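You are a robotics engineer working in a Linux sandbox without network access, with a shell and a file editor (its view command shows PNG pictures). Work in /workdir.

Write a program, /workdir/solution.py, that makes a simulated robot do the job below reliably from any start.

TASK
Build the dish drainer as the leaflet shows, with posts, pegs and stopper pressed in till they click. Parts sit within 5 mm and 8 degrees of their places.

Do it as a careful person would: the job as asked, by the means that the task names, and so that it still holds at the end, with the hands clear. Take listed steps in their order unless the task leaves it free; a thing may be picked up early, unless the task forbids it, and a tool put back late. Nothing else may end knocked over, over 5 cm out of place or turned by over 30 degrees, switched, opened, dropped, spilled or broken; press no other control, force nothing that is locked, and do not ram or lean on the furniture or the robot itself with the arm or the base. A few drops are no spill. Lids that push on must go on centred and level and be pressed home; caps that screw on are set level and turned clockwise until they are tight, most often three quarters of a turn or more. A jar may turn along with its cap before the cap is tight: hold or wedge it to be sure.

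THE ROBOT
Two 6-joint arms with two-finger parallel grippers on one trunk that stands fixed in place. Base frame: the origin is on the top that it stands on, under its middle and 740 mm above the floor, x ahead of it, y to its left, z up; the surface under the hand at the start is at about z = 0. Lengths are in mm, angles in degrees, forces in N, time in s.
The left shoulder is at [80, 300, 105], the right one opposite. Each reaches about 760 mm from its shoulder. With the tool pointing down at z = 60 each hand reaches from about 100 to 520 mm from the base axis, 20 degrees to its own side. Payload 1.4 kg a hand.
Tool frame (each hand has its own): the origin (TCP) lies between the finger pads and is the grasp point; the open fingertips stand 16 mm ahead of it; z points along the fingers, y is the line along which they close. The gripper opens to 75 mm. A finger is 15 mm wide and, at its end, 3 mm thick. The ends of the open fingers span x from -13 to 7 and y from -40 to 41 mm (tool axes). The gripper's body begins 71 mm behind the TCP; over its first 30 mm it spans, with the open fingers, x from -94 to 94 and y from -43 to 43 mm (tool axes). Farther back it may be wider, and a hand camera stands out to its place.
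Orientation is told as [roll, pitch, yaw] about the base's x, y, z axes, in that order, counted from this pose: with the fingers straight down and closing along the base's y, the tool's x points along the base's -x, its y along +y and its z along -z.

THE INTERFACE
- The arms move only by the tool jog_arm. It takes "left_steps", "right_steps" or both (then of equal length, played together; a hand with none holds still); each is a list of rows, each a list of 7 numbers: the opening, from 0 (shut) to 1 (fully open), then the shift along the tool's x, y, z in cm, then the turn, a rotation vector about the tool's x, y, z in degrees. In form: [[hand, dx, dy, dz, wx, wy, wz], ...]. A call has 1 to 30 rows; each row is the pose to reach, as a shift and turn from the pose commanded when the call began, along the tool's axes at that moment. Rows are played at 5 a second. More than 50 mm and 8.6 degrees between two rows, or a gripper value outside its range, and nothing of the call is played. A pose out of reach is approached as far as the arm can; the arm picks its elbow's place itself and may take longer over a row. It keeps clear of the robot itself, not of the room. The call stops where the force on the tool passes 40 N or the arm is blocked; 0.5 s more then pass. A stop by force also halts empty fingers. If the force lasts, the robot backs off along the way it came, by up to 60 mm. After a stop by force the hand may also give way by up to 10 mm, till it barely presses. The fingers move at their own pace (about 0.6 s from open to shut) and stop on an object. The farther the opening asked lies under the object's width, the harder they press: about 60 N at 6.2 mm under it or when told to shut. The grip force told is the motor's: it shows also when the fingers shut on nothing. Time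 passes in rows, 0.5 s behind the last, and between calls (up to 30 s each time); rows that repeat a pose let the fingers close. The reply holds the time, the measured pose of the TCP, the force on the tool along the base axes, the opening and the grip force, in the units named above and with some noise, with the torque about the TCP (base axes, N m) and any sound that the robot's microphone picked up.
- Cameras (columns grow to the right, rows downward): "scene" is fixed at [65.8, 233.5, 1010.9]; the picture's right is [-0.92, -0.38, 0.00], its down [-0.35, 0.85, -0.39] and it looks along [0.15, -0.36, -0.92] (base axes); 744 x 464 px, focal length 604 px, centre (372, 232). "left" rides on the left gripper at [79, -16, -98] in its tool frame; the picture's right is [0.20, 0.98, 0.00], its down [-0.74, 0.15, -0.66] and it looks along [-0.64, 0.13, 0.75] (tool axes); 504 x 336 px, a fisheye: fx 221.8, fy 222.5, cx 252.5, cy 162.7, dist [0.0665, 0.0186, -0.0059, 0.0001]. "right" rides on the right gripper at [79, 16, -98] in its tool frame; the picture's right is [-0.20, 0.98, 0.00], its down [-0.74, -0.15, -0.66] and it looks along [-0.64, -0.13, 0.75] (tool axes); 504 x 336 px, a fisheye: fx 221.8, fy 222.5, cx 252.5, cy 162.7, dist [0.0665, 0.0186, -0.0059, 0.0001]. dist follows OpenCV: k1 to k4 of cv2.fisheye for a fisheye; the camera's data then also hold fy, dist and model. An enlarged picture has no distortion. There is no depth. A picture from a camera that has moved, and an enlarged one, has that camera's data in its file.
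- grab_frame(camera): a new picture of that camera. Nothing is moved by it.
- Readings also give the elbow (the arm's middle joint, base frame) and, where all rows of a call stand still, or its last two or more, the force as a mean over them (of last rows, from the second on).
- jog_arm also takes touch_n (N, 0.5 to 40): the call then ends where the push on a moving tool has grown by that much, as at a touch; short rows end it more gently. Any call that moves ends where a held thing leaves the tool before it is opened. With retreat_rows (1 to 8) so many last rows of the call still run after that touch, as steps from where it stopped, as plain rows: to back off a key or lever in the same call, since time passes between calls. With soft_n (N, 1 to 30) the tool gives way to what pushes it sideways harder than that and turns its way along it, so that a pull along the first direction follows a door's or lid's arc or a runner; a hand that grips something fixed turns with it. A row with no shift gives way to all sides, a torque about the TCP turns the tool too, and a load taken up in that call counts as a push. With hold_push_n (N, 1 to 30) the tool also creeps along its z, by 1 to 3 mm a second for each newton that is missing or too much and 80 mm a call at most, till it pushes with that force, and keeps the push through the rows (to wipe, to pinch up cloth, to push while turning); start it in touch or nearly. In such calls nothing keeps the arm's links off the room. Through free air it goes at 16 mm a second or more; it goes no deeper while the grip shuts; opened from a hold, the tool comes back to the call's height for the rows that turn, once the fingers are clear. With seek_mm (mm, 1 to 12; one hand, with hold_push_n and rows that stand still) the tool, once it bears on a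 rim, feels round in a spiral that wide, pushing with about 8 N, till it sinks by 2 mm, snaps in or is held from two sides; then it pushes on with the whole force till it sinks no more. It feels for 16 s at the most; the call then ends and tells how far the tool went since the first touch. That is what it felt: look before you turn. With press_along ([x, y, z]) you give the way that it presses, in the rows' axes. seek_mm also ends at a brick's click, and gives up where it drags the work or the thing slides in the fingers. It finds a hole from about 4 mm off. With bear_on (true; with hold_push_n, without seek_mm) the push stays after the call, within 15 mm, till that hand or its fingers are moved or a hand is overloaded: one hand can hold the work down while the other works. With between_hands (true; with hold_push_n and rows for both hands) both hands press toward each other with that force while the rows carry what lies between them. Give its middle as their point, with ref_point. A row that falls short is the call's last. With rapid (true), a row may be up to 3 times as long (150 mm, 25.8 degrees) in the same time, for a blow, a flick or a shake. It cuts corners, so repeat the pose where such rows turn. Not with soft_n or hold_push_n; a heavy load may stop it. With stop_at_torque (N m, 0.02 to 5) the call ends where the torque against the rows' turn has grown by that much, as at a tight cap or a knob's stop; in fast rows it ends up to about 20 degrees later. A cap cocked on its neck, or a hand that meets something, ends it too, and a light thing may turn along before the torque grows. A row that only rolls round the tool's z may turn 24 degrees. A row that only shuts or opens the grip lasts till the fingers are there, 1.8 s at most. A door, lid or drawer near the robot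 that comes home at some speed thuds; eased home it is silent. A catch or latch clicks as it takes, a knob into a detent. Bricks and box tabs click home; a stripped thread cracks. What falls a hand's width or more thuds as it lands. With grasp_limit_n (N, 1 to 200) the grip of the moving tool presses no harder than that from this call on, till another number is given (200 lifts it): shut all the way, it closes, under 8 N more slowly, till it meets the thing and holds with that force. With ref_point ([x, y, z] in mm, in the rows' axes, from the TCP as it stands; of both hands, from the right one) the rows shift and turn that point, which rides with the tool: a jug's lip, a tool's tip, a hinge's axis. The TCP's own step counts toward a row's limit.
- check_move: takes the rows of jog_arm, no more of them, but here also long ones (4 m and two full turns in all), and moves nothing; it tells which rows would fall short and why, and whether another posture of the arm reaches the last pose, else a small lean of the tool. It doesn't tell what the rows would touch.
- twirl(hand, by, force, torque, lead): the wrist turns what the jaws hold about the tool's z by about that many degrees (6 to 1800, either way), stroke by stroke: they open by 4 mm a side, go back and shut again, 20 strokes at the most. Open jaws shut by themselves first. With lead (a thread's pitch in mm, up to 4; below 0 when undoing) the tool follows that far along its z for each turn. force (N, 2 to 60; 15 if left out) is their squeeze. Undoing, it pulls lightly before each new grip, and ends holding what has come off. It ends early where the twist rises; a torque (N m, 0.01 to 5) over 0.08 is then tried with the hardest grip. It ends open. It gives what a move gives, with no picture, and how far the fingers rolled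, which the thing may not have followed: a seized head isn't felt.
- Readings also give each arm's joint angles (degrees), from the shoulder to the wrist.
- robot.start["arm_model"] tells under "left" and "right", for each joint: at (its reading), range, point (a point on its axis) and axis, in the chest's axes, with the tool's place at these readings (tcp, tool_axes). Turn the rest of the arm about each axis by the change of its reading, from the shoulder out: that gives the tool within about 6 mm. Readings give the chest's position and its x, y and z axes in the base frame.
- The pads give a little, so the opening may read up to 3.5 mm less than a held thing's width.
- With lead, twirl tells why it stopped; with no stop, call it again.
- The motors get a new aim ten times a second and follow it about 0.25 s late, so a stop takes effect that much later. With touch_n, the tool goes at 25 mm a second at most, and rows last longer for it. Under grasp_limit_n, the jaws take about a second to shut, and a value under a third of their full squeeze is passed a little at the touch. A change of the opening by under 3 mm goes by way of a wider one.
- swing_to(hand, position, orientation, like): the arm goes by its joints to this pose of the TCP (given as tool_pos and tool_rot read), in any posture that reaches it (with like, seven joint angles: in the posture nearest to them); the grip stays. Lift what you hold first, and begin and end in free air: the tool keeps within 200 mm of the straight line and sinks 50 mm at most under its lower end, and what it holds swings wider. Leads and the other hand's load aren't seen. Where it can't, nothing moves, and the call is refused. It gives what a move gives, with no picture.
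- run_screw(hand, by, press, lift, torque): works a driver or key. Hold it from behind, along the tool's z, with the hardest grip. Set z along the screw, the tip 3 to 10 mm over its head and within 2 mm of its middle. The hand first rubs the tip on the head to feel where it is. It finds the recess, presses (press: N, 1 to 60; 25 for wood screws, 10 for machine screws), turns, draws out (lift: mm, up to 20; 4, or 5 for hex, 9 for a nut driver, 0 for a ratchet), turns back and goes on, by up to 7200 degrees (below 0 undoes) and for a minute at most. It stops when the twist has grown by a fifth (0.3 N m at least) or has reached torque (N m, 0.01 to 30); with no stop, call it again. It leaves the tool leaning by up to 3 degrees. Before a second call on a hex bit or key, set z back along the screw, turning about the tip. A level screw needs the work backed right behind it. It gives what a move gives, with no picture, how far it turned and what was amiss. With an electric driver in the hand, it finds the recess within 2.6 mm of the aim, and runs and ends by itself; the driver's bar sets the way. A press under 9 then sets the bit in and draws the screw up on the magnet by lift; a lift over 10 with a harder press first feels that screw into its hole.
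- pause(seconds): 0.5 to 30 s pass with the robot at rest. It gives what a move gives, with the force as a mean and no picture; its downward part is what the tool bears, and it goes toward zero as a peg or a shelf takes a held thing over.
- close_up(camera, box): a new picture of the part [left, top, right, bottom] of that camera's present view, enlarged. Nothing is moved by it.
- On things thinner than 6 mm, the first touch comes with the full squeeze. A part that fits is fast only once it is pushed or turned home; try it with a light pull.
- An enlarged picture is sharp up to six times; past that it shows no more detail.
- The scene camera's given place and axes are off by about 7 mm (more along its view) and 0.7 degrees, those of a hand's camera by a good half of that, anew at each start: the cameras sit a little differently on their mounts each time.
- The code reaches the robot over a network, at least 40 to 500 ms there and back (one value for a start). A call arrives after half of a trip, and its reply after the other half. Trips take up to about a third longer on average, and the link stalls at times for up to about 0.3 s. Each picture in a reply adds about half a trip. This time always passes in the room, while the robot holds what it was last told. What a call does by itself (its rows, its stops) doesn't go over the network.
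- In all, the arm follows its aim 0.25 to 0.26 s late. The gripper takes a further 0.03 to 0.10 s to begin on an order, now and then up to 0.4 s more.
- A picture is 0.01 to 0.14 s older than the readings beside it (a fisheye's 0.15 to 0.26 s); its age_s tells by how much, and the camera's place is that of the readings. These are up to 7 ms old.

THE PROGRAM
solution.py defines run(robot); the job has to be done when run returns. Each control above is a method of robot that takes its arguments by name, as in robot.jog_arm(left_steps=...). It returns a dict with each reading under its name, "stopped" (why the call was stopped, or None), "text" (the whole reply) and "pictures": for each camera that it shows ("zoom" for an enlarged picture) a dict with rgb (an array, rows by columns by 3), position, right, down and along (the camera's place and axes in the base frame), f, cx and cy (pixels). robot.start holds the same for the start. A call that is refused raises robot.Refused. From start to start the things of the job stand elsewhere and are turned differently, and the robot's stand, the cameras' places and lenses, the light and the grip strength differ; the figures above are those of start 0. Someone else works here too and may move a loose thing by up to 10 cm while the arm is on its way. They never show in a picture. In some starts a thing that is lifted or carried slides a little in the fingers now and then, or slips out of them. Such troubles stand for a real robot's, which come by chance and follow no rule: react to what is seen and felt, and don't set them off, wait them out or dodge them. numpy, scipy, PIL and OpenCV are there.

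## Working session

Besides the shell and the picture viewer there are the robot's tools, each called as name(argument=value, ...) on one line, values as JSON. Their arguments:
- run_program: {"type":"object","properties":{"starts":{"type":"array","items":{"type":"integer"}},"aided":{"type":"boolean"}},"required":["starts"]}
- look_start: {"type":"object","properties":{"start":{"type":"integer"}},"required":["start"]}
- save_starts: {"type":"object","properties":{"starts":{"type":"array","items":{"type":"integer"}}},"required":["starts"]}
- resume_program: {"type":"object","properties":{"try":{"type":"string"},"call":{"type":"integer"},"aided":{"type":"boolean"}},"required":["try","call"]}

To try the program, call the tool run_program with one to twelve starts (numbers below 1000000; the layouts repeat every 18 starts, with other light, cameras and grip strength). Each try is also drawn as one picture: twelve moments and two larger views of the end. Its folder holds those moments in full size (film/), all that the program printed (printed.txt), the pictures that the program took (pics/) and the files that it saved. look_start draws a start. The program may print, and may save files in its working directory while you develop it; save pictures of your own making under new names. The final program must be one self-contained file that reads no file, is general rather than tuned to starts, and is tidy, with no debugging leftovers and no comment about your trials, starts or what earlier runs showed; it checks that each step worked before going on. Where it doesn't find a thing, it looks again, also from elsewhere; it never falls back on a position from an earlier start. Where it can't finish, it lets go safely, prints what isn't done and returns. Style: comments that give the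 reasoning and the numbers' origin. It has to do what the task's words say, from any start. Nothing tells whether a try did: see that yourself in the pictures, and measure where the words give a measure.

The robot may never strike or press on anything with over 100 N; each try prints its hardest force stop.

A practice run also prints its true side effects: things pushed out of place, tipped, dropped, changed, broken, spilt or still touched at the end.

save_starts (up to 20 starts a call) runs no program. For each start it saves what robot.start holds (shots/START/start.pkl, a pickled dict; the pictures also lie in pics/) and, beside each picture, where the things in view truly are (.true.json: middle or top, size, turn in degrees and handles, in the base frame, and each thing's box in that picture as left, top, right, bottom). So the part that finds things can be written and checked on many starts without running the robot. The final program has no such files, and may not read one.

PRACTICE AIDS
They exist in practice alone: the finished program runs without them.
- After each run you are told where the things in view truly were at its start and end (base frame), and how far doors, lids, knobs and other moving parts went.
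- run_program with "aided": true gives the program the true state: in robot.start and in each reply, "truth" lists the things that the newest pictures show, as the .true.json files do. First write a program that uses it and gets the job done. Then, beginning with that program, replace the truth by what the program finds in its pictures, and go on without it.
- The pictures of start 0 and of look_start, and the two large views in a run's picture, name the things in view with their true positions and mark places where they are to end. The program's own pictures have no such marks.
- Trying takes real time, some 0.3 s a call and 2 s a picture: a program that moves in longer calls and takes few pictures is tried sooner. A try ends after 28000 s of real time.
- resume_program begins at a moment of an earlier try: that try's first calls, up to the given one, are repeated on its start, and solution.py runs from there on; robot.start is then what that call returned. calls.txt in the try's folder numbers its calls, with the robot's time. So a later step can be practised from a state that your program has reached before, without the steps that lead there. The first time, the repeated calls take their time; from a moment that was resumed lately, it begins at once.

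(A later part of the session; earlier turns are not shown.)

```bash
cd /workdir; cat src/j_job.py
```

```text
# ---------------------------------------------------------------- setting a part in

class Insertion:
    """Brings the part that a hand holds over its seat, aims by eye, and lowers it."""

    def __init__(self, job, hand, seat):
        self.job, self.hand, self.seat = job, hand, seat
        self.arm, self.part, self.tray = hand.arm, hand.arm.held, job.world.tray
        self.kind, self.depth = self.part.kind, DEPTH[self.part.kind]
        self.helper = None  # the other hand, once its camera watches too

    def at(self, height):
        """The tool's pose with the part that high above its seat."""
        return raised(self.tray.pose() @ self.seat, height) @ inv(self.part.relative())

    def misses(self):
        """Where each of the part's feet or holes is, seen from its place."""
        return apply(inv(self.tray.pose() @ self.seat) @ self.part.pose(), TIPS[self.kind]) - TIPS[self.kind]

    def height(self):
        return self.misses()[:, 2].max()

    def doubt(self):
        """By how many mm the sideways misses are unsure."""
        belief, tray, part = self.job.world.belief, self.tray, self.part
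        _, J = belief.slope(lambda x: inv(tray.pose(x)) @ part.pose(x), np.union1d(tray.own, part.unknowns()), belief.x)
        return max(math.sqrt(np.trace(moved_to(J @ belief.P @ J.T, pose(-tip))[:2, :2])) for tip in TIPS[self.kind])

    def watched(self):
        """The points for a second camera: a part's foot, or a rail's ends, the one far from its own camera first."""
        tips = apply(self.part.pose(), TIPS[self.kind])
        if self.kind not in RAILS:
            return [tips.mean(0)]
        return sorted(tips, key=lambda tip: -np.linalg.norm(tip - self.arm.camera.pose()[:3, 3]))

    def hover(self):
        hand = self.hand
        hand.grasp = hand.grasp.moved(inv(self.part.relative()))
        costs, turns = rate_putting(self.job.world, self.arm, self.part, self.seat, [hand.grasp], ease=3.0)
        log(' put cost', costs)  # dbg
        if not np.isfinite(costs[0]):
            raise Trouble('no room to set in the ' + self.kind)
        self.seat = self.seat @ turns[0]
        self.job.draw_near(hand, lambda: self.at(self.depth + HOVER), self.tray)

    def measure(self, shot, load=True, close=False):
        """Measures the tray and, with `load`, the held part."""
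        job, tray = self.job, self.tray
        pins = [post for post in job.world.all('post') if post.home and self.kind in RAILS]
        own = shot.arm is self.arm
        fit = job.observe(shot, tray, None if close else STRAYED, pins, 0.4 if own else 0.5)
        if own and fit.denies():
            tray.lose()
            raise Trouble('the tray has been moved')
        if load:
            job.observe(shot, self.part, in_hand(SLID, self.part) if own else None, least=0.4 if own else 0.55)
        show(job, shot)  # dbg

    def measure_above(self):
        """A rail's ends stick out from under the hand, so the scene camera's close-ups can show them."""
        scene = self.job.look('scene')
        for point in self.watched():
            if scene.shows(point + ring(14, 0, 8)).mean() > 0.6:
                self.measure(self.job.zoom(scene, point, 60), close=True)
        log(' above', np.round(self.misses(), 1).tolist(), round(self.doubt(), 2))  # dbg

    def measure_aside(self):
        """One camera is unsure along its line of sight; the other hand's looks across that line."""
        job, other, point = self.job, self.job.other(self.hand), self.watched()[0]
        if self.helper:
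            shot = job.look(other.name)
        else:
            own = self.arm.camera.pose()[:3, 3]
            shot = job.view(point, 280.0, [other], own) or job.view(point, 420.0, [other], own)
        if shot:
            self.helper = other
            job.correct(shot)
            if self.kind in RAILS:
                self.measure(shot)
            self.measure(job.zoom(shot, point, 55), close=True)
        log(' aside', np.round(self.misses(), 1).tolist(), round(self.doubt(), 2), bool(shot))  # dbg

    def aim(self):
        """Comes down to 4 mm over the rim, again and again till the camera finds it well within the catch."""
        for turn in range(4):
            self.hand.approach(self.at(self.depth + HOVER), self.at(self.depth + 4))
            log(' aim ', np.round(self.misses(), 1).tolist())  # dbg
            # So near the dark hole, the part's own outline is misleading.
            self.measure(self.job.look(self.hand.name), load=False)
            log(' tips', np.round(self.misses(), 1).tolist(), round(self.doubt(), 2))  # dbg
            if np.linalg.norm(self.misses()[:, :2], axis=1).max() < (0.6 + 0.1 * turn) * CATCH[self.kind]:
                break

    def press(self, feel):
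        """Pushes a plug, a hoop or a cup in; tells whether it is home."""
        hand, clicks, plugged = self.hand, self.hand.clicks, self.kind in PLUGGED

        def home():
            return hand.clicks > clicks if plugged else self.height() < 4

        def on_rim():
            return not home() and self.height() > 9

        hand.push(5, 11)  # lightly at first: a hard push on the rim bends the wrist aside and drags the tray
        log(' pushed', np.round(self.misses(), 1).tolist(), hand.force(), home())  # dbg
        if feel and on_rim() and self.kind != 'cup':  # a cup would twist in the fingers
            hand.push(8, 10, seek_mm=5)
            log(' sought', np.round(self.misses(), 1).tolist(), hand.force(), home())  # dbg
        for force in (20, 28, 30) if plugged else (8, 12):
            if not home() and not on_rim():
                hand.push(force, 5)
        return home()

    def thread(self):
        """Lowers a rail onto its two pins; tells whether both went in.

        An end that rests on its pin makes too little force to be felt, so the cameras check.
        """
        self.hand.sink(self.misses()[:, 2].mean() - (self.depth - 12))
        self.arm.set_slack([0.3, 0.3, 0.3, 1.2, 1.2, 1.0])
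        self.measure(self.job.look(self.hand.name))
        self.measure_above()
        if self.helper:
            self.measure(self.job.look(self.helper.name))
        misses = self.misses()
        log(' half', np.round(misses, 1).tolist(), self.hand.force())  # dbg
        self.arm.set_slack(Arm.SLACK)
        entered = misses[:, 2].max() < self.depth - 6 and np.abs(misses[:, :2]).max() < 5
        if entered and misses[:, 2].min() > EARLY[self.kind] + 1:
            self.hand.sink(misses[:, 2].min() - EARLY[self.kind])
        return entered

    def release(self):
        job, hand, part = self.job, self.hand, self.part
        back = hand.grasp.moved(inv(part.relative())).back
        hand.let_go()
        part.put(self.tray, self.seat, CLICKED if self.kind in PLUGGED else IN_HOLE[self.kind])
        part.home = True
        if self.kind not in RAILS:
            hand.anchor()
        hand.line(self.arm.pose() @ pose((0, 0, -back)), rest=0 if self.kind in PLUGGED else 4)
        self.tray.loosen(NUDGED)
        if self.kind not in PLUGGED:  # a click is proof enough
            shot = job.look(hand.name)
            job.observe(shot, self.tray, STRAYED, least=0.4)
            job.verify(shot, part)
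            show(job, shot)  # dbg

    def run(self):
        hand, part = self.hand, self.part
        self.hover()
        for attempt in range(4):
            self.tray.loosen(NUDGED)
            part.loosen(in_hand(0.3 * GRIPPED, part))
            self.measure(self.job.look(hand.name))
            log(' tips', np.round(self.misses(), 1).tolist(), round(self.doubt(), 2))  # dbg
            if self.kind in RAILS:
                self.measure_above()
            if attempt or self.doubt() > 0.6 * CATCH[self.kind]:
                self.measure_aside()
            shift, turn = gap(hand.grasp.G, inv(part.relative()))
            if shift > 8 or turn > 6:  # it has slid, so the hand needs another posture
                self.hover()
                self.measure(self.job.look(hand.name), load=False)
            self.aim()
            home = self.thread() if self.kind in RAILS else self.press(feel=attempt > 0)
            log(' in', np.round(self.misses(), 1).tolist(), hand.force(), home)  # dbg
            if home:
                return self.release()
            hand.anchor()
            hand.line(raised(self.arm.pose(), self.depth + HOVER - min(self.misses()[:, 2].min(), self.depth - 6)))
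        raise Trouble('the %s does not go in' % self.kind)


# ---------------------------------------------------------------- the job

class Job(Lookout):
    def loaded(self):
        return next((hand for hand in self.hands.values() if hand.arm.held), None)

    def verify(self, shot, part):
        if self.observe(shot, part, least=0.4).denies():
            part.lose()
            raise Trouble('the %s is not in its seat' % part.kind)

    def sight(self, hand, part):
        """Measures a part that stands in front of the hand, and what it stands in."""
        shot, board = self.look(hand.name), part.parent
        if isinstance(board, Arm):
            self.correct(shot)
            part.loosen(spread(2.5, 1.0))  # the two arms' errors don't cancel
            self.observe(shot, part, spread(7, 4))
            show(self, shot)  # dbg
            return
        if board:
            board.loosen(NUDGED)
            if self.observe_loose(shot, board, 0.4).denies():
                board.lose()
                raise Trouble('the %s has been moved' % board.kind)
            fit = self.observe(shot, part)
        else:
            self.correct(shot, but=part)
            part.loosen(level(NUDGED, part.pose()))
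            fit = self.observe_loose(shot, part)
        self.review(shot, [part, board], 300)
        show(self, shot)  # dbg
        if not fit.shows():
            part.lose()
        if self.missing():
            raise Trouble('not where it was: ' + ', '.join(t.kind for t in self.missing()))

    def take(self, plan):
        """Picks a part up, or takes it over from the other hand."""
        part, grasp, arm, back, at = plan.part, plan.grasp, plan.arm, plan.back, plan.at
        hand, giver, opening = self.hands[arm.name], self.loaded(), plan.opening(self.world)
        log('PLAN', part.kind, arm.name, round(plan.cost, 1), grasp.G[:3, 3], grasp.G[:3, 2], part.pose()[:3, 3], part.pose()[:3, 2], round(opening - grasp.width), 'HANDOVER' if giver else '')  # dbg
        if giver:
            self.go(giver, plan.giving)
            shot = self.look(giver.name)
            self.correct(shot)
            self.observe(shot, part, in_hand(SLID, part), least=0.4)
            show(self, shot)  # dbg
        hand.fingers(opening)
        self.draw_near(hand, lambda: at(back), part)
        for _ in range(3):
            self.sight(hand, part)
            log(' pre', twist(arm.pose(), at(back)) * [1, 1, 1, 57, 57, 57])  # dbg
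            shift, turn = gap(arm.pose(), at(back))
            if shift < 7 and turn < 3:
                break
            hand.line(at(back))
        for turn in range(3):
            hand.approach(at(back - 2), at(), 3.5)  # slowly, since the joints trail their aims unequally
            off = twist(arm.pose(), at())
            log(' at', off * [1, 1, 1, 57, 57, 57], hand.force())  # dbg
            if np.abs(off[:3] / [2.5 if part.kind in PLUGGED else 4.5, 1.8, 2.0]).max() < 1 + 0.3 * turn:
                break
        lift = lift_of(part)
        hand.fingers(0.0)
        off = twist(arm.pose(), at())
        log(' shut', arm.opening, off * [1, 1, 1, 57, 57, 57], hand.force())  # dbg
        if not max(grasp.width - 5, 0.6) < arm.opening < grasp.width + 3:  # the pads give by up to 3.5 mm
            hand.fingers(max(opening, min(arm.opening + 8, 75)))
            hand.line(at(back), rest=0)
            if not giver:
                part.lose()
            raise Trouble('the fingers missed the ' + part.kind)
        # The pads centre and square what they grip; only a hoop can swing round its tube.
        held = nudged(np.eye(4), off * [1, 0, 1, part.kind == 'hoop', 1, 0]) @ inv(grasp.G)
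        part.put(arm, held, moved_to(GRIPPED + 0.15 * SLID * bool(giver or part.astray), inv(held)))
        arm.held, hand.grasp = part, grasp
        if giver:
            giver.let_go()
            giver.line(giver.arm.pose() @ pose((0, 0, -giver.grasp.back - 20)), rest=0)
        else:
            hand.line(raised(arm.pose(), lift), rest=0)

    def choose(self, kind, seat, tried):
        """A plan for one of the parts of that kind: a stray one first, else the first of a row."""
        world = self.world
        parts = [p for p in world.all(kind) if p.known and not p.home]
        loose = [p for p in parts if p.parent in (None, world.tray)]
        if world.occupant(world.tray, seat):  # it has to come out and be pressed in properly
            parts = loose = [world.occupant(world.tray, seat)]
        rows = [([p], 0, 0.0) for p in parts if p not in loose]
        for group, handovers, ease in [(loose, 0, 0.0), (loose, 2, 0.0), *rows, (parts, 2, 0.0), (parts, 2, 3.0), (parts, 2, 7.0)]:
            plans = [plan_picking(world, p, seat, handovers, ease, tried) for p in group]
            if any(plans):
                plan = min(filter(None, plans), key=lambda option: option.cost)
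                tried.append((plan.arm, plan.grasp))
                return plan
        raise Trouble('no way to take the ' + kind)

    def regrasp(self, seat, tried):
        """Stands the held part on the table or passes it from hand to hand, till it is held so that it can be set in."""
        stood = False
        for _ in range(4):
            hand = self.loaded()
            arm, part = hand.arm, hand.arm.held
            held = hand.grasp.moved(inv(part.relative()))
            if np.isfinite(rate_putting(self.world, arm, part, seat, [held], ease=3.0)[0][0]):
                return
            if not stood and self.set_down(standing=True):
                stood, plan = True, self.choose(part.kind, seat, tried)
            else:
                plan = plan_handover(self.world, arm, held, seat)
            if plan is None:
                raise Trouble('no way to hand over the ' + part.kind)
            self.take(plan)

    def set_down(self, standing):
        """Leaves the held part on an empty piece of the table; tells whether there was a way to."""
        hand = self.loaded()
        arm, part = hand.arm, hand.arm.held
        if standing and part.kind not in STEADY or plan_unloading(self.world, arm, standing) is None:
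            return False
        shot = self.look(hand.name)
        self.observe(shot, part, in_hand(SLID, part), least=0.4)
        T = plan_unloading(self.world, arm, standing)
        if T is None:
            return False
        log('SET DOWN', standing, T[:3, 3], T[:3, 2])  # dbg
        self.go(hand, angles(arm.base, raised(T, 50)))
        self.correct(self.look(hand.name))
        hand.approach(raised(T, 25), T)
        there, back = part.pose(), hand.grasp.moved(inv(part.relative())).back
        hand.let_go()
        if standing:
            part.put(None, flat(*there[:2, 3], yaw_of(there)), 4 * NUDGED)
        else:
            part.lose()
        hand.line(arm.pose() @ pose((0, 0, -back)), rest=0)
        return True

    def unload(self):
        if self.loaded() and not (self.set_down(standing=True) or self.set_down(standing=False)):
            raise Trouble('no room to put down the ' + self.loaded().arm.held.kind)

    def mount(self, kind, seat):
        """Gets a part of that kind into that seat, and starts over from what it sees whenever a step fails."""
        tried, failures = [], 0  # failures counts those with the part in the hand
        for attempt in range(7):
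            try:
                if attempt:
                    for hand in self.hands.values():
                        hand.withdraw()
                if failures >= 2:
                    self.unload()
                shot = self.look('scene')
                self.review(shot)
                show(self, shot)  # dbg
                if self.missing():
                    for hand in self.hands.values():
                        hand.rise(190)
                    self.look_round(self.overview())
                if self.loaded() and self.loaded().arm.held.kind != kind:
                    self.unload()
                    continue
                if self.world.done(seat) or not self.world.tray.known:
                    return
                if not self.loaded():
                    self.take(self.choose(kind, seat, tried))
                self.regrasp(seat, tried)
                return Insertion(self, self.loaded(), seat).run()
            except Trouble as why:
                print('%s: %s' % (kind, why))
                log('TROUBLE', why); mark(self, 'trouble')  # dbg
                failures = failures + 1 if self.loaded() else 0

    def inspect(self):
        """Looks from above whether the parts that sit loosely are still in their seats."""
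        world = self.world
        shot = self.view(apply(world.tray.pose(), (0, 0, 50)), 340.0)
        if shot and self.observe_loose(shot, world.tray).shows():
            for part in world.standing_in(world.tray):
                if part.kind not in PLUGGED and self.observe(shot, part, least=0.4).denies():
                    part.lose()
            show(self, shot)  # dbg

    def open_seats(self):
        return [(kind, seat) for kind, seat in SEATS if not self.world.done(seat)]

    def build(self):
        """The leaflet's steps in their order; then once more for what the inspection finds amiss."""
        carriers = {'long rail': ['post'], 'short rail': ['post', 'long rail']}
        for _ in range(2):
            for thing in self.world.things:
                thing.given_up &= thing is self.world.leaflet
            for kind, seat in self.open_seats():
                if self.world.tray.given_up:
                    raise Trouble('there is no tray')
                if not any(other in carriers.get(kind, []) for other, _ in self.open_seats()):
                    self.mount(kind, seat)
                    mark(self, 'done %d %s' % ([s is seat or gap(s, seat)[0] < 1 for _, s in SEATS].index(True), kind))  # dbg
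            if self.world.tray.known:
                self.inspect()
            if not self.open_seats():
                break

    def finish(self):
        """Leaves the hands empty, drawn in and well above the work."""
        if self.loaded():
            self.loaded().withdraw()
            self.unload()
        for hand in self.hands.values():
            hand.rise(190)
        for hand in self.hands.values():
            self.park(hand, 10 * hand.arm.side)


def run(robot):
    job = Job(robot)
    for step in (job.survey, job.build, job.finish):
        try:
            step()
        except Trouble as why:
            print('Stopped:', why)
    undone = [kind for kind, _ in job.open_seats()]
    print('Not mounted: ' + ', '.join(undone) if undone else 'The dish drainer is built.')
```

```bash
cd /workdir; cat tmp/harness.py; echo ------; cat tmp/pre.py; echo ------; cat tmp/s1.py; echo ------; cat tmp/s2.py; echo -----; cat tmp/lg.sh; cat tmp/ed.py; nproc; free -g
```

```text
# ---- development harness (not in the final program)
import pickle, sys, types, os, time, io
np.set_printoptions(precision=2, suppress=True, linewidth=220)
_mod = types.ModuleType('sol'); sys.modules['sol'] = _mod
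for _k, _v in list(globals().items()):
    if isinstance(_v, type) and _v.__module__ == __name__: _v.__module__ = 'sol'; setattr(_mod, _k, _v)
LOG = []; N = dict(calls=0, shots=0, t0=time.time(), f=None)
def log(*a):
    if N['f'] is None: N['f'] = open('log.txt', 'w')
    print('[%d %.0f]' % (N['calls'], time.time() - N['t0']), *a, file=N['f'], flush=True)
class P(pickle.Pickler):
    def persistent_id(self, o):
        if isinstance(o, Spy): return 'robot'
        if isinstance(o, Shape):
            for k, v in SHAPES.items():
                if v is o: return k
class U(pickle.Unpickler):
    robot = None
    def persistent_load(self, k): return U.robot if k == 'robot' else SHAPES[k]
def dump(o, path):
    with open(path, 'wb') as f: P(f).dump(o)
def undump(path): return U(open(path, 'rb')).load()
class Spy:
    def __init__(s, robot): s.r = robot; s.start = robot.start; s.Refused = robot.Refused; s.rec = []
    def __getattr__(s, k):
        f = getattr(s.r, k)
        def g(**a):
            if time.time() - N['t0'] > LIMIT: raise RuntimeError('harness time limit')
            N['calls'] += 1; t = time.time(); r = f(**a)
            s.rec.append((N['calls'], k, a, {x: y for x, y in r.items() if x != 'pictures'}, time.time() - t))
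            if k == 'jog_arm' and (len(a) > 1 or r['stopped']): log('  text', {x: y for x, y in a.items() if 'steps' not in x}, '|', brief(r['text']))
            return r
        return g
def brief(text):
    return ' / '.join(l for l in text.split('\n') if not l.startswith(('left_', 'right_', 'chest', 't:', 'left joints', 'right joints')))[:600]
def keep(job, shot, pic):
    N['shots'] += 1; shot.no = N['calls']; os.makedirs('st', exist_ok=True)
    b = job.world.belief; full = b.P; b.P = full.astype(np.float32)
    small = {**pic, 'rgb': cv2.imencode('.jpg', np.asarray(pic['rgb']), [1, 98, cv2.IMWRITE_JPEG_SAMPLING_FACTOR, cv2.IMWRITE_JPEG_SAMPLING_FACTOR_444])[1]}
    if KEEP: dump((job.world, shot.name, small, shot.view.gain, shot.aim), 'st/shot%04d.pkl' % N['calls'])
    b.P = full
def show(job, shot):
    if KEEP: cv2.imwrite('st/fit%04d.jpg' % shot.no, draw(job.world, shot, 2)[..., ::-1], [1, 70])
def mark(job, name):
    os.makedirs('st', exist_ok=True); log('MARK', name); dump(job, 'st/job%04d.pkl' % N['calls'])
def overlay(view,body,T,others=(),blocked=None,s=2,img=None,col=None):
    X,tan,kind=edge_points(view,body,T,others,blocked)
    if img is None: img=cv2.resize(view.rgb,None,fx=s,fy=s,interpolation=cv2.INTER_CUBIC)
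    if len(X)==0: return img
    uv,n=edge_pixels(view,T,X,tan); off,p=find_edges(view,uv,n,kind,2)
    for a,o,pp in zip(uv,off,p):
        c=col or ((0,255,0) if abs(o)<0.9 and pp>0.03 else (255,0,0))
        cv2.circle(img,tuple(np.round(((a+0.5)*s-0.5)*16).astype(int)),12,c,-1,cv2.LINE_AA,4)
    return img
def draw(world,shot,s=1):
    im=cv2.resize(np.ascontiguousarray(shot.view.rgb),None,fx=s,fy=s,interpolation=cv2.INTER_CUBIC); back=inv(shot.pose())
    for t in world.known():
        T=back@t.pose()
        if T[2,3]>10: overlay(shot.view,Body(t.shape),T,world.hiding(shot,T,extent(t.shape),[t]),shot.blocked,s,im)
    for j in world.jars:
        cv2.polylines(im,[(shot.pixels(ring(28,j[2],at=j[:2]))*s).astype(np.int32)],True,(255,255,0))
    if world.wall: cv2.polylines(im,[(shot.pixels(np.linspace(2*world.wall[0]-world.wall[1],1.5*world.wall[1]-.5*world.wall[0],20))*s).astype(np.int32)],False,(255,255,0))
    return im
KEEP = True; LIMIT = 7500
whole_job = run
def run(robot):
    spy = Spy(robot); U.robot = spy
    try: main(spy)
    except Exception:
        import traceback; log(traceback.format_exc()); print(traceback.format_exc()[-600:])
    finally: pickle.dump(spy.rec, open('rec.pkl', 'wb'))
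------
import glob
exec(''.join(open(f).read() for f in sorted(glob.glob('/workdir/src/*.py')))+open('/workdir/tmp/dev.py').read())
def truth(i):
    seen={}
    for c in ['scene','left','right']:
        for t in json.load(open(f'/workdir/shots/{i}/pics/000_{c}.true.json'))['things']: seen[(t['name'],tuple(t['centre']))]=t
    return list(seen.values())
def start(i): return pickle.load(open(f'/workdir/shots/{i}/start.pkl','rb'))
import types
_mod = types.ModuleType('sol'); sys.modules['sol'] = _mod
for _k, _v in list(globals().items()):
    if isinstance(_v, type) and _v.__module__ == __name__: _v.__module__ = 'sol'; setattr(_mod, _k, _v)
class U(pickle.Unpickler):
    def persistent_load(self, k): return None if k == 'robot' else SHAPES[k]
def undump(path): return U(open(path, 'rb')).load()
def shot_of(run,no):
    d=glob.glob('/workdir/runs/%s*'%run)[0]
    w,name,pic,gain,aim=undump(d+'/st/shot%04d.pkl'%no)
    if pic['rgb'].ndim<3: pic['rgb']=cv2.imdecode(pic['rgb'],1)
    w.belief.P=w.belief.P.astype(float)+1e-9*np.eye(len(w.belief.P))*np.diag(w.belief.P)
    if 'jars' in w.__dict__:
        w.jar_rays=w.rays_to(w.__dict__.pop('jars')); y=w.__dict__.pop('wall'); w.wall_rays=w.rays_to([(100,y,0),(500,y,0)]) if y else []
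    for t in w.things: t.__dict__.setdefault('given_up',False); t.__dict__.setdefault('home',False); t.__dict__.setdefault('leads',[]); t.__dict__.setdefault('shots',[])
    s=Shot(w,name,pic); 
    if np.abs(aim-np.eye(4)).max()>1e-9:
        fake=types.SimpleNamespace(view=types.SimpleNamespace(gain=gain,given=s.view.given@inv(aim))); s=Shot(w,name,pic,fake)
    s.no=no
    return w,s
def keep(*a): pass
def show(*a): pass
def mark(*a): pass
def brief(t): return t
------
# s1.py RUN shot shot ... : replay the stray search on stored pictures
exec(open('/workdir/tmp/pre.py').read())
np.set_printoptions(precision=2,suppress=True,linewidth=200)
import time
def log(*a):
    if 'see' not in a[0] and 'try' not in a[0]: print(*a)
memo={}; ims=[]
for no in map(int,sys.argv[2:]):
    w,s=shot_of(sys.argv[1],no); job=Job.__new__(Job); job.world=w; print('shot',no,s.name); t0=time.time()
    for k,t in enumerate(w.things):
        if k in memo and t.known and t.astray: t.local=None
        if k in memo: t.leads,t.shots=memo[k]
    job.correct(s)
    for k,t in enumerate(w.things):
        if t.astray and t.parent is None and not t.known:
            r=search_stray(w,s,t); memo[k]=t.leads,t.shots; print('  =>',t.kind,r,t.hint,r and t.pose()[:3,[3,2]].T.ravel(),round(time.time()-t0,1))
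    im=draw(w,s,2); ims.append(cv2.resize(im,(960,int(960*im.shape[0]/im.shape[1])),interpolation=cv2.INTER_AREA)[:600])
while len(ims)%2: ims.append(ims[0]*0)
cv2.imwrite('/workdir/tmp/a.png',np.vstack([np.hstack([cv2.resize(i,(960,600)) for i in ims[k:k+2]]) for k in range(0,len(ims),2)])[...,::-1])
------
exec(open('/workdir/tmp/pre.py').read())
np.set_printoptions(precision=2,suppress=True,linewidth=200)
log=lambda *a:None
ims=[]
for no in map(int,sys.argv[2:]):
    w,s=shot_of(sys.argv[1],no); job=Job.__new__(Job); job.world=w; job.correct(s)
    part=[t for t in w.things if t.astray and not t.known][0]; kind=part.kind
    free=unexplained(w,s,part.shape.colour); eye=s.pose()[:3,3]
    poses=fallen_poses(w,s,kind,free); print(no,len(poses),'last',part.last[:3,3])
    im=cv2.resize(s.view.rgb,None,fx=3,fy=3,interpolation=cv2.INTER_CUBIC)
    for T in poses:
        for name,TT,cov in (('flat',T,LYING),('up',pose((eye - T[:3, 3]) * 14 / eye[2]) @ T,TUMBLED)):
            f=supposed(w,s,part,TT,level(cov,T)); X=s.pose()@f.T
            print('  ',name,TT[:3,3],TT[:3,2],'->',X[:3,3],X[:3,2],round(f.share,2),f.total)
            if name=='up' and f.share>0.3: overlay(s.view,Body(part.shape),f.T,w.hiding(s,f.T,100,[part]),s.blocked,3,im)
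    uv=s.pixels(np.array([455,-305,20.]))*3; a,b=int(uv[0]),int(uv[1])
    crop=lambda i:cv2.resize(i[max(b-150,0):b+150,a-150:a+150],(600,600))
    ims.append(np.hstack([crop(im),crop(cv2.resize(np.dstack([(s.view.colour('yellow')*free*255).astype(np.uint8)]*3),None,fx=3,fy=3))]))
    print(s.view.img[int(uv[1]/3)-3:int(uv[1]/3)+4,int(uv[0]/3)])
cv2.imwrite('/workdir/tmp/a.png',np.vstack(ims)[...,::-1])
-----
#!/bin/bash
# lg.sh RUN|RUN_startK FROM TO [see|all]
f=$(ls -d /workdir/runs/$1* | head -1)/log.txt
awk -v a=${2:-0} -v b=${3:-99999} '{n=substr($1,2)+0; if($1 !~ /^\[/ || (n>=a && n<=b)) print}' $f | if [ -z "$4" ]; then grep -v -e '   lag' -e '  try' -e '  route [0-9]' -e 'text {' -e '  see'; elif [ "$4" = see ]; then grep -v -e '   lag' -e '  try' -e '  route [0-9]'; else cat; fi | cut -c1-230
def _p(f): return f if '/' in f else '/workdir/src/'+f+('' if f.endswith('.py') else '.py')
def sub(f,a,b,n=1):
    f=_p(f); s=open(f).read(); assert a in s,(f,a); open(f,'w').write(s.replace(a,b) if n==0 else s.replace(a,b,n))
def between(f,a,b,new):
    """replace from the start of a up to (not including) b"""
    f=_p(f); s=open(f).read(); i=s.index(a); j=len(s) if b is None else s.index(b,i+1); open(f,'w').write(s[:i]+new+s[j:])
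2
               total        used        free      shared  buff/cache   available
Mem:               3           0           3           0           0           3
Swap:              0           0           0
```

```bash
cd /workdir; for r in runs/024_*; do echo "== $r"; grep -E "TROUBLE|LOST|STOP|WIDER|failed|refused" $r/log.txt | cut -c1-170 | head -30; done
```

```text
== runs/024_start26
[28 115] TROUBLE out of reach
[35 144]   WIDER stopper 0.5 4
[35 144] TROUBLE no room to set in the stopper
[40 157]   WIDER stopper 0.25 4
== runs/024_start27
[19 104]   WIDER stopper 0.71 29
[177 685]   STOP heard: thud / stopped in row 28 (right hand): the held thing left the tool; the commanded pose is now the measured one
[178 687] TROUBLE the post slipped out of the fingers
[232 874] TROUBLE not found: post
[288 1145] TROUBLE no way to take the post
[293 1153] TROUBLE no way to take the post
[297 1159] TROUBLE no way to take the post
[300 1163] TROUBLE no way to take the post
[303 1167] TROUBLE no way to take the post
[306 1171] TROUBLE no way to take the post
[309 1175] TROUBLE no way to take the post
[384 1638] TROUBLE something holds the right arm back
[394 1689] TROUBLE something holds the right arm back
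[399 1705]   WIDER cup 0.27 31
[409 1743]   WIDER cup 0.64 90
[500 2083] TROUBLE not found: post
[504 2088] TROUBLE no way to take the post
[508 2093] TROUBLE no way to take the post
[512 2098] TROUBLE no way to take the post
[516 2103] TROUBLE no way to take the post
[520 2108] TROUBLE no way to take the post
[524 2113] TROUBLE no way to take the post
== runs/024_start29
[359 1434]   WIDER long rail 0.62 114
[394 1586]   WIDER short rail 0.89 118
[415 1658]   WIDER short rail 0.89 125
== runs/024_start31
[313 1410]   WIDER long rail 0.9 178
[327 1479]   WIDER long rail 0.5 93
[337 1535]   WIDER tray 0.47 36
[340 1551]   WIDER tray 0.26 46
[344 1573]   WIDER long rail 0.53 83
[348 1598]   WIDER tray 0.32 25
[355 1629]   WIDER tray 0.53 40
== runs/024_start32
[358 1439] TROUBLE the cup does not go in
[385 1555]   WIDER long rail 0.68 195
[388 1569] TROUBLE no room to set in the long rail
[420 1680]   WIDER long rail 0.68 210
[426 1699]   WIDER long rail 0.39 121
[438 1739]   WIDER long rail 0.47 147
== runs/024_start33
[52 222]   LOST cup
[319 1259]   STOP stopped in row 8 (right hand): the held thing left the tool; the commanded pose is now the measured one
[320 1261] TROUBLE the long rail slipped out of the fingers
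[365 1464]   STOP stopped in row 9 (right hand): the held thing left the tool; the commanded pose is now the measured one
[366 1465] TROUBLE the long rail slipped out of the fingers
== runs/024_start34
[23 110]   WIDER stopper 0.38 3
[370 1514]   WIDER short rail 0.51 88
[385 1596]   WIDER short rail 0.74 124
[396 1645]   WIDER short rail 0.48 87
[407 1689]   WIDER short rail 0.41 81
[410 1700] TROUBLE the short rail does not go in
[417 1717]   WIDER short rail 0.76 139
[426 1753]   WIDER short rail 0.64 123
[446 1824]   WIDER short rail 0.9 137
== runs/024_start35
[328 1324]   WIDER long rail 0.82 101
[351 1418]   STOP stopped in row 10 (right hand): the held thing left the tool; the commanded pose is now the measured one
[352 1419] TROUBLE the long rail slipped out of the fingers
[398 1600]   WIDER short rail 0.9 112
== runs/024_start37
[193 798]   WIDER post 0.74 28
[275 1206] TROUBLE not where it was: cup
[320 1432]   swing refused
[351 1576] TROUBLE something holds the right arm back
[355 1583]   STOP the right upper arm leant on something, up to 65 N / hardest press of base, trunk or arm so far: 60 N / stops so far: 1 / stopped in row 6 (right hand):
[356 1585] TROUBLE stopped in row 6 (right hand): the arm was blocked (upper arm on something outside); the commanded pose is now the measured one
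[359 1588]   STOP the right upper arm leant on something, up to 47 N / hardest press of base, trunk or arm so far: 60 N / stops so far: 2 / stopped in row 3 (right hand):
[361 1591]   STOP the right upper arm leant on something, up to 49 N / hardest press of base, trunk or arm so far: 60 N / stops so far: 3 / stopped in row 3 (right hand):
[362 1593] TROUBLE stopped in row 3 (right hand): the arm was blocked (upper arm on something outside); the commanded pose is now the measured one
[365 1598]   STOP right hand out of reach, approached as far as the arm can: row 3 (row 3: the arm would meet the robot's body; short by 11.0 mm and 0.0 degrees) / the ri
[367 1601]   STOP the right upper arm leant on something, up to 55 N / hardest press of base, trunk or arm so far: 60 N / stops so far: 5 / stopped in row 3 (right hand):
[368 1602] TROUBLE stopped in row 3 (right hand): the arm was blocked (upper arm on something outside); the commanded pose is now the measured one
[371 1607]   STOP right hand out of reach, approached as far as the arm can: row 2 (row 2: the arm would meet the robot's body; short by 8.0 mm and 0.0 degrees) / the rig
[373 1610]   STOP the right forearm leant on something, up to 53 N / hardest press of base, trunk or arm so far: 60 N / stops so far: 7 / stopped in row 3 (right hand): t
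[374 1611] TROUBLE stopped in row 3 (right hand): the arm was blocked (forearm on something outside); the commanded pose is now the measured one
[377 1617]   STOP right hand out of reach, approached as far as the arm can: row 3 (row 3: the arm would meet the robot's body; short by 12.0 mm and 0.0 degrees) / the ri
[379 1620]   STOP the right forearm leant on something, up to 52 N / hardest press of base, trunk or arm so far: 60 N / stops so far: 9 / stopped in row 3 (right hand): t
[380 1621] TROUBLE stopped in row 3 (right hand): the arm was blocked (forearm on something outside); the commanded pose is now the measured one
[383 1624]   STOP the right forearm leant on something, up to 47 N / hardest press of base, trunk or arm so far: 60 N / stops so far: 10 / stopped in row 4 (right hand): 
[385 1627]   STOP the right forearm leant on something, up to 52 N / hardest press of base, trunk or arm so far: 60 N / stops so far: 11 / stopped in row 3 (right hand): 
[386 1627] TROUBLE stopped in row 3 (right hand): the arm was blocked (forearm on something outside); the commanded pose is now the measured one
[440 1850]   WIDER long rail 0.8 219
[442 1858] TROUBLE no room to set in the long rail
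[447 1874]   WIDER long rail 0.61 172
[472 1968]   WIDER long rail 0.74 224
[477 1993] TROUBLE no room to set in the long rail
[481 2003]   WIDER long rail 0.6 175
[496 2061]   WIDER long rail 0.75 199
[511 2125]   WIDER long rail 0.63 168
[528 2183]   STOP hardest press of base, trunk or arm so far: 60 N / stops so far: 11 / stopped in row 8 (right hand): the held thing left the tool; the commanded pose is
== runs/024_start38
[384 1640]   WIDER long rail 0.76 135
[446 1880]   WIDER short rail 0.86 69
== runs/024_start39
[436 1751]   STOP stopped in row 9 (right hand): the held thing left the tool; the commanded pose is now the measured one
[437 1752] TROUBLE the short rail slipped out of the fingers
== runs/024_start42
[330 1332]   WIDER long rail 0.68 53
[339 1376]   WIDER long rail 0.71 53
[363 1495]   WIDER long rail 0.76 141
[378 1563]   STOP stopped in row 9 (right hand): the held thing left the tool; the commanded pose is now the measured one
[379 1564] TROUBLE the short rail slipped out of the fingers
[423 1723]   STOP stopped in row 7 (right hand): the held thing left the tool; the commanded pose is now the measured one
[424 1724] TROUBLE the short rail slipped out of the fingers
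```

```bash
cd /workdir; cat tmp/w6.py; python3 tmp/w6.py 2>&1 | head -120
```

```text
import pickle,sys,numpy as np
np.set_printoptions(precision=1,suppress=True,linewidth=200)
def show(run,no):
    rec=pickle.load(open('/workdir/runs/%s/rec.pkl'%run,'rb'))
    for n,k,a,r,t in rec:
        if no-2<=n<=no+1:
            h='right'
            print(n,k,'t',r.get('t'),r.get(h+'_tool_pos'),r.get(h+'_tool_rot'),'w',r.get(h+'_grip_width'),'gf',r.get(h+'_grasp_force'),'F',r.get(h+'_ft_force'),r.get('stopped'))
            if n==no:
                rows=np.array(a[h+'_steps']); d=np.diff(np.vstack([rows[:1]*0,rows]),axis=0)
                print('   step mm',np.linalg.norm(d[:14,1:4],axis=1)*10); print('   turn',np.linalg.norm(d[:14,4:],axis=1)); print('   dz',rows[:14,3]*10)
for s,no in [(33,319),(33,365),(35,351),(39,436),(42,378),(42,423),(37,528),(27,177)]:
    print('==',s); show('024_start%d'%s,no)
== 33
317 jog_arm t 692.4 [244.1, -277.3, 23.6] [4.2, 15.9, -87.9] w 16.8 gf 56.9 F [1.2, 0.0, 3.6] None
318 jog_arm t 693.6 [246.4, -277.8, 46.2] [4.8, 15.7, -87.7] w 16.8 gf 56.8 F [-1.1, 0.3, -2.4] None
319 jog_arm t 696.5 [268.4, -288.0, 166.1] [10.4, 11.3, -79.9] w 0.0 gf 44.1 F [0.7, 0.2, 1.9] stopped in row 8 (right hand): the held thing left the tool; the commanded pose is now the measured one
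   step mm [19.8 19.2 27.2 28.  28.6  5.   3.7  4.2  4.8  5.3  5.8  6.4  6.9  7.4]
   turn [1.3 0.8 1.1 1.1 1.2 7.6 6.8 6.8 6.8 6.8 6.8 6.8 6.8 6.8]
   dz [ -17.1  -35.   -60.8  -87.6 -114.9 -114.1 -115.2 -116.2 -117.1 -118.  -118.8 -119.6 -120.4 -121.1]
320 swing_to t 697.3 [269.0, -287.9, 166.0] [10.3, 11.5, -80.6] w 0.0 gf 43.8 F [-0.1, 0.5, -0.7] None
== 33
363 jog_arm t 790.2 [168.5, -384.1, 19.5] [2.8, -1.2, -84.6] w 17.1 gf 57.2 F [0.0, 1.8, 4.0] None
364 jog_arm t 791.5 [169.2, -384.7, 40.6] [3.2, -1.8, -84.6] w 17.1 gf 57.1 F [0.0, 0.8, -2.4] None
365 jog_arm t 795.0 [265.4, -453.4, 165.5] [12.0, -24.1, -64.9] w 0.0 gf 43.8 F [1.9, -1.0, 1.1] stopped in row 9 (right hand): the held thing left the tool; the commanded pose is now the measured one
   step mm [16.8 17.7 19.9 24.  29.5 34.6 34.3 34.4 34.4 34.5 34.6 13.2 12.4 12.2]
   turn [4.1 3.3 3.7 4.5 5.6 6.5 6.5 6.5 6.5 6.5 6.5 7.  6.9 6.9]
   dz [  -8.3  -19.1  -31.7  -47.7  -68.5  -94.2 -121.2 -149.5 -179.  -209.7 -241.2 -236.4 -233.3 -230.4]
366 swing_to t 795.8 [265.3, -453.2, 165.1] [12.2, -23.9, -65.4] w 0.0 gf 43.7 F [0.6, 1.1, -0.2] None
== 35
349 jog_arm t 725.8 [174.2, -152.3, 21.0] [-3.1, 1.2, 86.7] w 17.0 gf 59.9 F [0.0, -0.4, 4.1] None
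350 jog_arm t 727.0 [176.0, -150.9, 42.6] [-3.4, 0.6, 86.5] w 17.0 gf 60.2 F [-0.6, 0.0, -2.9] None
351 jog_arm t 729.7 [182.8, -155.0, 132.3] [-3.3, 0.7, 86.8] w 0.0 gf 46.3 F [1.4, 1.7, 0.8] stopped in row 10 (right hand): the held thing left the tool; the commanded pose is now the measured one
   step mm [14.9 15.5 17.6 20.9 21.1  0.   0.  20.8 24.5 25.9 20.2 17.7 17.5 17.5]
   turn [0.5 0.  0.  0.  0.  0.  0.  2.2 1.  1.1 0.8 0.7 0.7 0.7]
   dz [-14.3 -29.7 -47.2 -68.  -88.9 -88.9 -88.9 -85.7 -84.5 -83.1 -81.9 -80.9 -79.9 -78.8]
352 swing_to t 730.5 [182.6, -155.0, 132.2] [-3.3, 0.7, 86.2] w 0.0 gf 46.1 F [-0.7, 0.0, -0.8] None
== 39
434 jog_arm t 885.6 [-0.8, -157.0, 19.3] [-0.2, -9.4, 86.4] w 17.2 gf 50.9 F [-0.5, 0.5, -0.2] None
435 jog_arm t 886.8 [-1.2, -156.1, 41.7] [-0.1, -9.8, 86.5] w 17.2 gf 51.2 F [0.2, -0.1, -2.4] None
436 jog_arm t 889.4 [21.8, -118.8, 79.5] [3.6, -16.7, 75.4] w 0.0 gf 38.8 F [0.0, 2.9, 1.5] stopped in row 9 (right hand): the held thing left the tool; the commanded pose is now the measured one
   step mm [10.3  9.7  9.7  9.7  9.7 10.6  0.   0.  12.6 13.1 14.1 17.1 18.4 20.2]
   turn [2.3 2.1 2.1 2.1 2.1 2.2 0.  0.  2.8 2.7 2.8 3.4 3.5 3.8]
   dz [ -4.9 -10.  -15.3 -20.6 -26.1 -32.2 -32.2 -32.2 -34.7 -38.2 -41.7 -45.6 -49.5 -53.5]
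437 swing_to t 890.2 [21.7, -118.9, 79.4] [3.6, -16.7, 75.4] w 0.0 gf 38.2 F [0.1, 2.2, 1.5] None
== 42
376 jog_arm t 770.8 [247.3, -67.4, 18.6] [-1.8, -11.3, -1.9] w 16.9 gf 57.4 F [0.3, 2.8, 4.2] None
377 jog_arm t 772.0 [247.7, -66.3, 40.5] [-1.4, -11.6, -2.0] w 16.9 gf 56.9 F [0.4, 0.7, -3.3] None
378 jog_arm t 775.2 [281.7, -98.0, 150.2] [14.0, -24.8, -6.8] w 0.0 gf 43.4 F [0.4, 2.3, 2.3] stopped in row 9 (right hand): the held thing left the tool; the commanded pose is now the measured one
   step mm [16.  16.5 23.6 28.6 28.6 35.3 35.2 35.1 35.1 35.1 35.1 35.1 31.3 23.2]
   turn [3.7 3.3 4.7 5.7 5.7 3.4 2.9 2.6 2.4 2.2 2.  1.8 1.4 1. ]
   dz [ -14.8  -30.5  -53.4  -81.4 -109.6 -101.6  -96.3  -91.8  -88.1  -85.2  -83.1  -81.7  -81.1  -81. ]
379 swing_to t 776.0 [282.3, -96.9, 150.9] [14.5, -24.9, -7.7] w 0.0 gf 43.9 F [2.2, 1.7, 1.6] None
== 42
421 jog_arm t 862.1 [350.5, -125.6, 19.0] [-1.1, -10.4, 4.2] w 17.0 gf 56.9 F [-3.9, -0.9, 0.0] None
422 jog_arm t 863.3 [351.8, -124.7, 41.7] [-0.7, -10.7, 4.3] w 17.0 gf 56.3 F [0.0, 0.0, -1.8] None
423 jog_arm t 865.5 [360.5, -141.7, 132.3] [-0.3, -11.4, 2.9] w 0.1 gf 42.8 F [-4.2, -1.7, -1.3] stopped in row 7 (right hand): the held thing left the tool; the commanded pose is now the measured one
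   step mm [19.2 19.5 25.7 26.7 18.2 17.8 17.8  0.   0.   6.3  0.   0.   0.   0. ]
   turn [0.5 0.  0.  0.  1.4 1.3 1.3 0.  0.  0.  0.  0.  0.  0. ]
   dz [-17.9 -37.  -62.3 -88.9 -86.  -85.4 -84.9 -84.9 -84.9 -78.7 -78.7 -78.7 -78.7 -78.7]
424 swing_to t 866.2 [360.6, -141.7, 132.4] [-0.2, -11.4, 2.6] w 0.1 gf 42.8 F [0.4, 0.8, -0.6] None
== 37
526 jog_arm t 1216.7 [253.6, 150.8, 25.5] [1.6, -13.7, 4.3] w 16.9 gf 59.2 F [1.5, 5.6, 5.8] None
527 jog_arm t 1218.3 [254.9, 153.4, 50.2] [2.5, -14.0, 4.2] w 16.9 gf 59.5 F [-3.5, -7.3, -1.4] None
528 jog_arm t 1221.5 [266.3, 142.5, 158.0] [13.6, -19.9, 1.5] w 0.0 gf 44.6 F [-2.7, -4.2, -3.1] stopped in row 8 (right hand): the held thing left the tool; the commanded pose is now the measured one
   step mm [20.5 13.2 14.3 26.9 36.2 36.5 36.8 36.8 36.8 36.8 36.9 36.9 32.9 24.1]
   turn [3.  1.6 1.7 3.3 4.4 1.7 1.6 1.5 1.5 1.5 1.4 1.4 1.2 0.9]
   dz [ -18.6  -31.3  -45.   -71.2 -106.6 -101.   -99.   -97.5  -96.4  -95.7  -95.4  -95.4  -95.7  -96.1]
529 swing_to t 1222.5 [265.6, 144.4, 160.0] [14.2, -20.0, 1.1] w 0.0 gf 44.4 F [-2.7, -5.5, -3.0] None
== 27
175 jog_arm t 402.1 [259.4, 90.8, 52.9] [3.1, -18.5, 12.1] w 14.4 gf 56.5 F [1.4, 3.4, 3.6] None
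176 jog_arm t 403.5 [260.2, 91.7, 78.3] [3.4, -18.7, 12.1] w 14.4 gf 56.9 F [0.1, 0.3, -3.0] None
177 jog_arm t 410.5 [500.7, -351.1, 93.7] [2.8, -22.7, -6.7] w 0.1 gf 43.4 F [5.0, -0.6, 0.7] stopped in row 28 (right hand): the held thing left the tool; the commanded pose is now the measured one
   step mm [ 8.6  9.9  9.9 12.6 19.2 25.7 26.5 26.5 26.6 32.6 35.5 35.5 34.3 32.3]
   turn [1.6 1.4 1.4 1.7 2.6 3.5 1.2 1.1 1.1 1.4 1.5 1.5 1.5 1.4]
   dz [ -7.5 -16.9 -26.2 -38.3 -56.7 -81.6 -75.2 -70.2 -65.6 -60.7 -56.1 -52.4 -49.6 -47.8]
178 swing_to t 411.5 [500.1, -351.1, 92.8] [2.8, -22.5, -6.7] w 0.1 gf 44.2 F [-1.3, 0.2, -0.9] None
```

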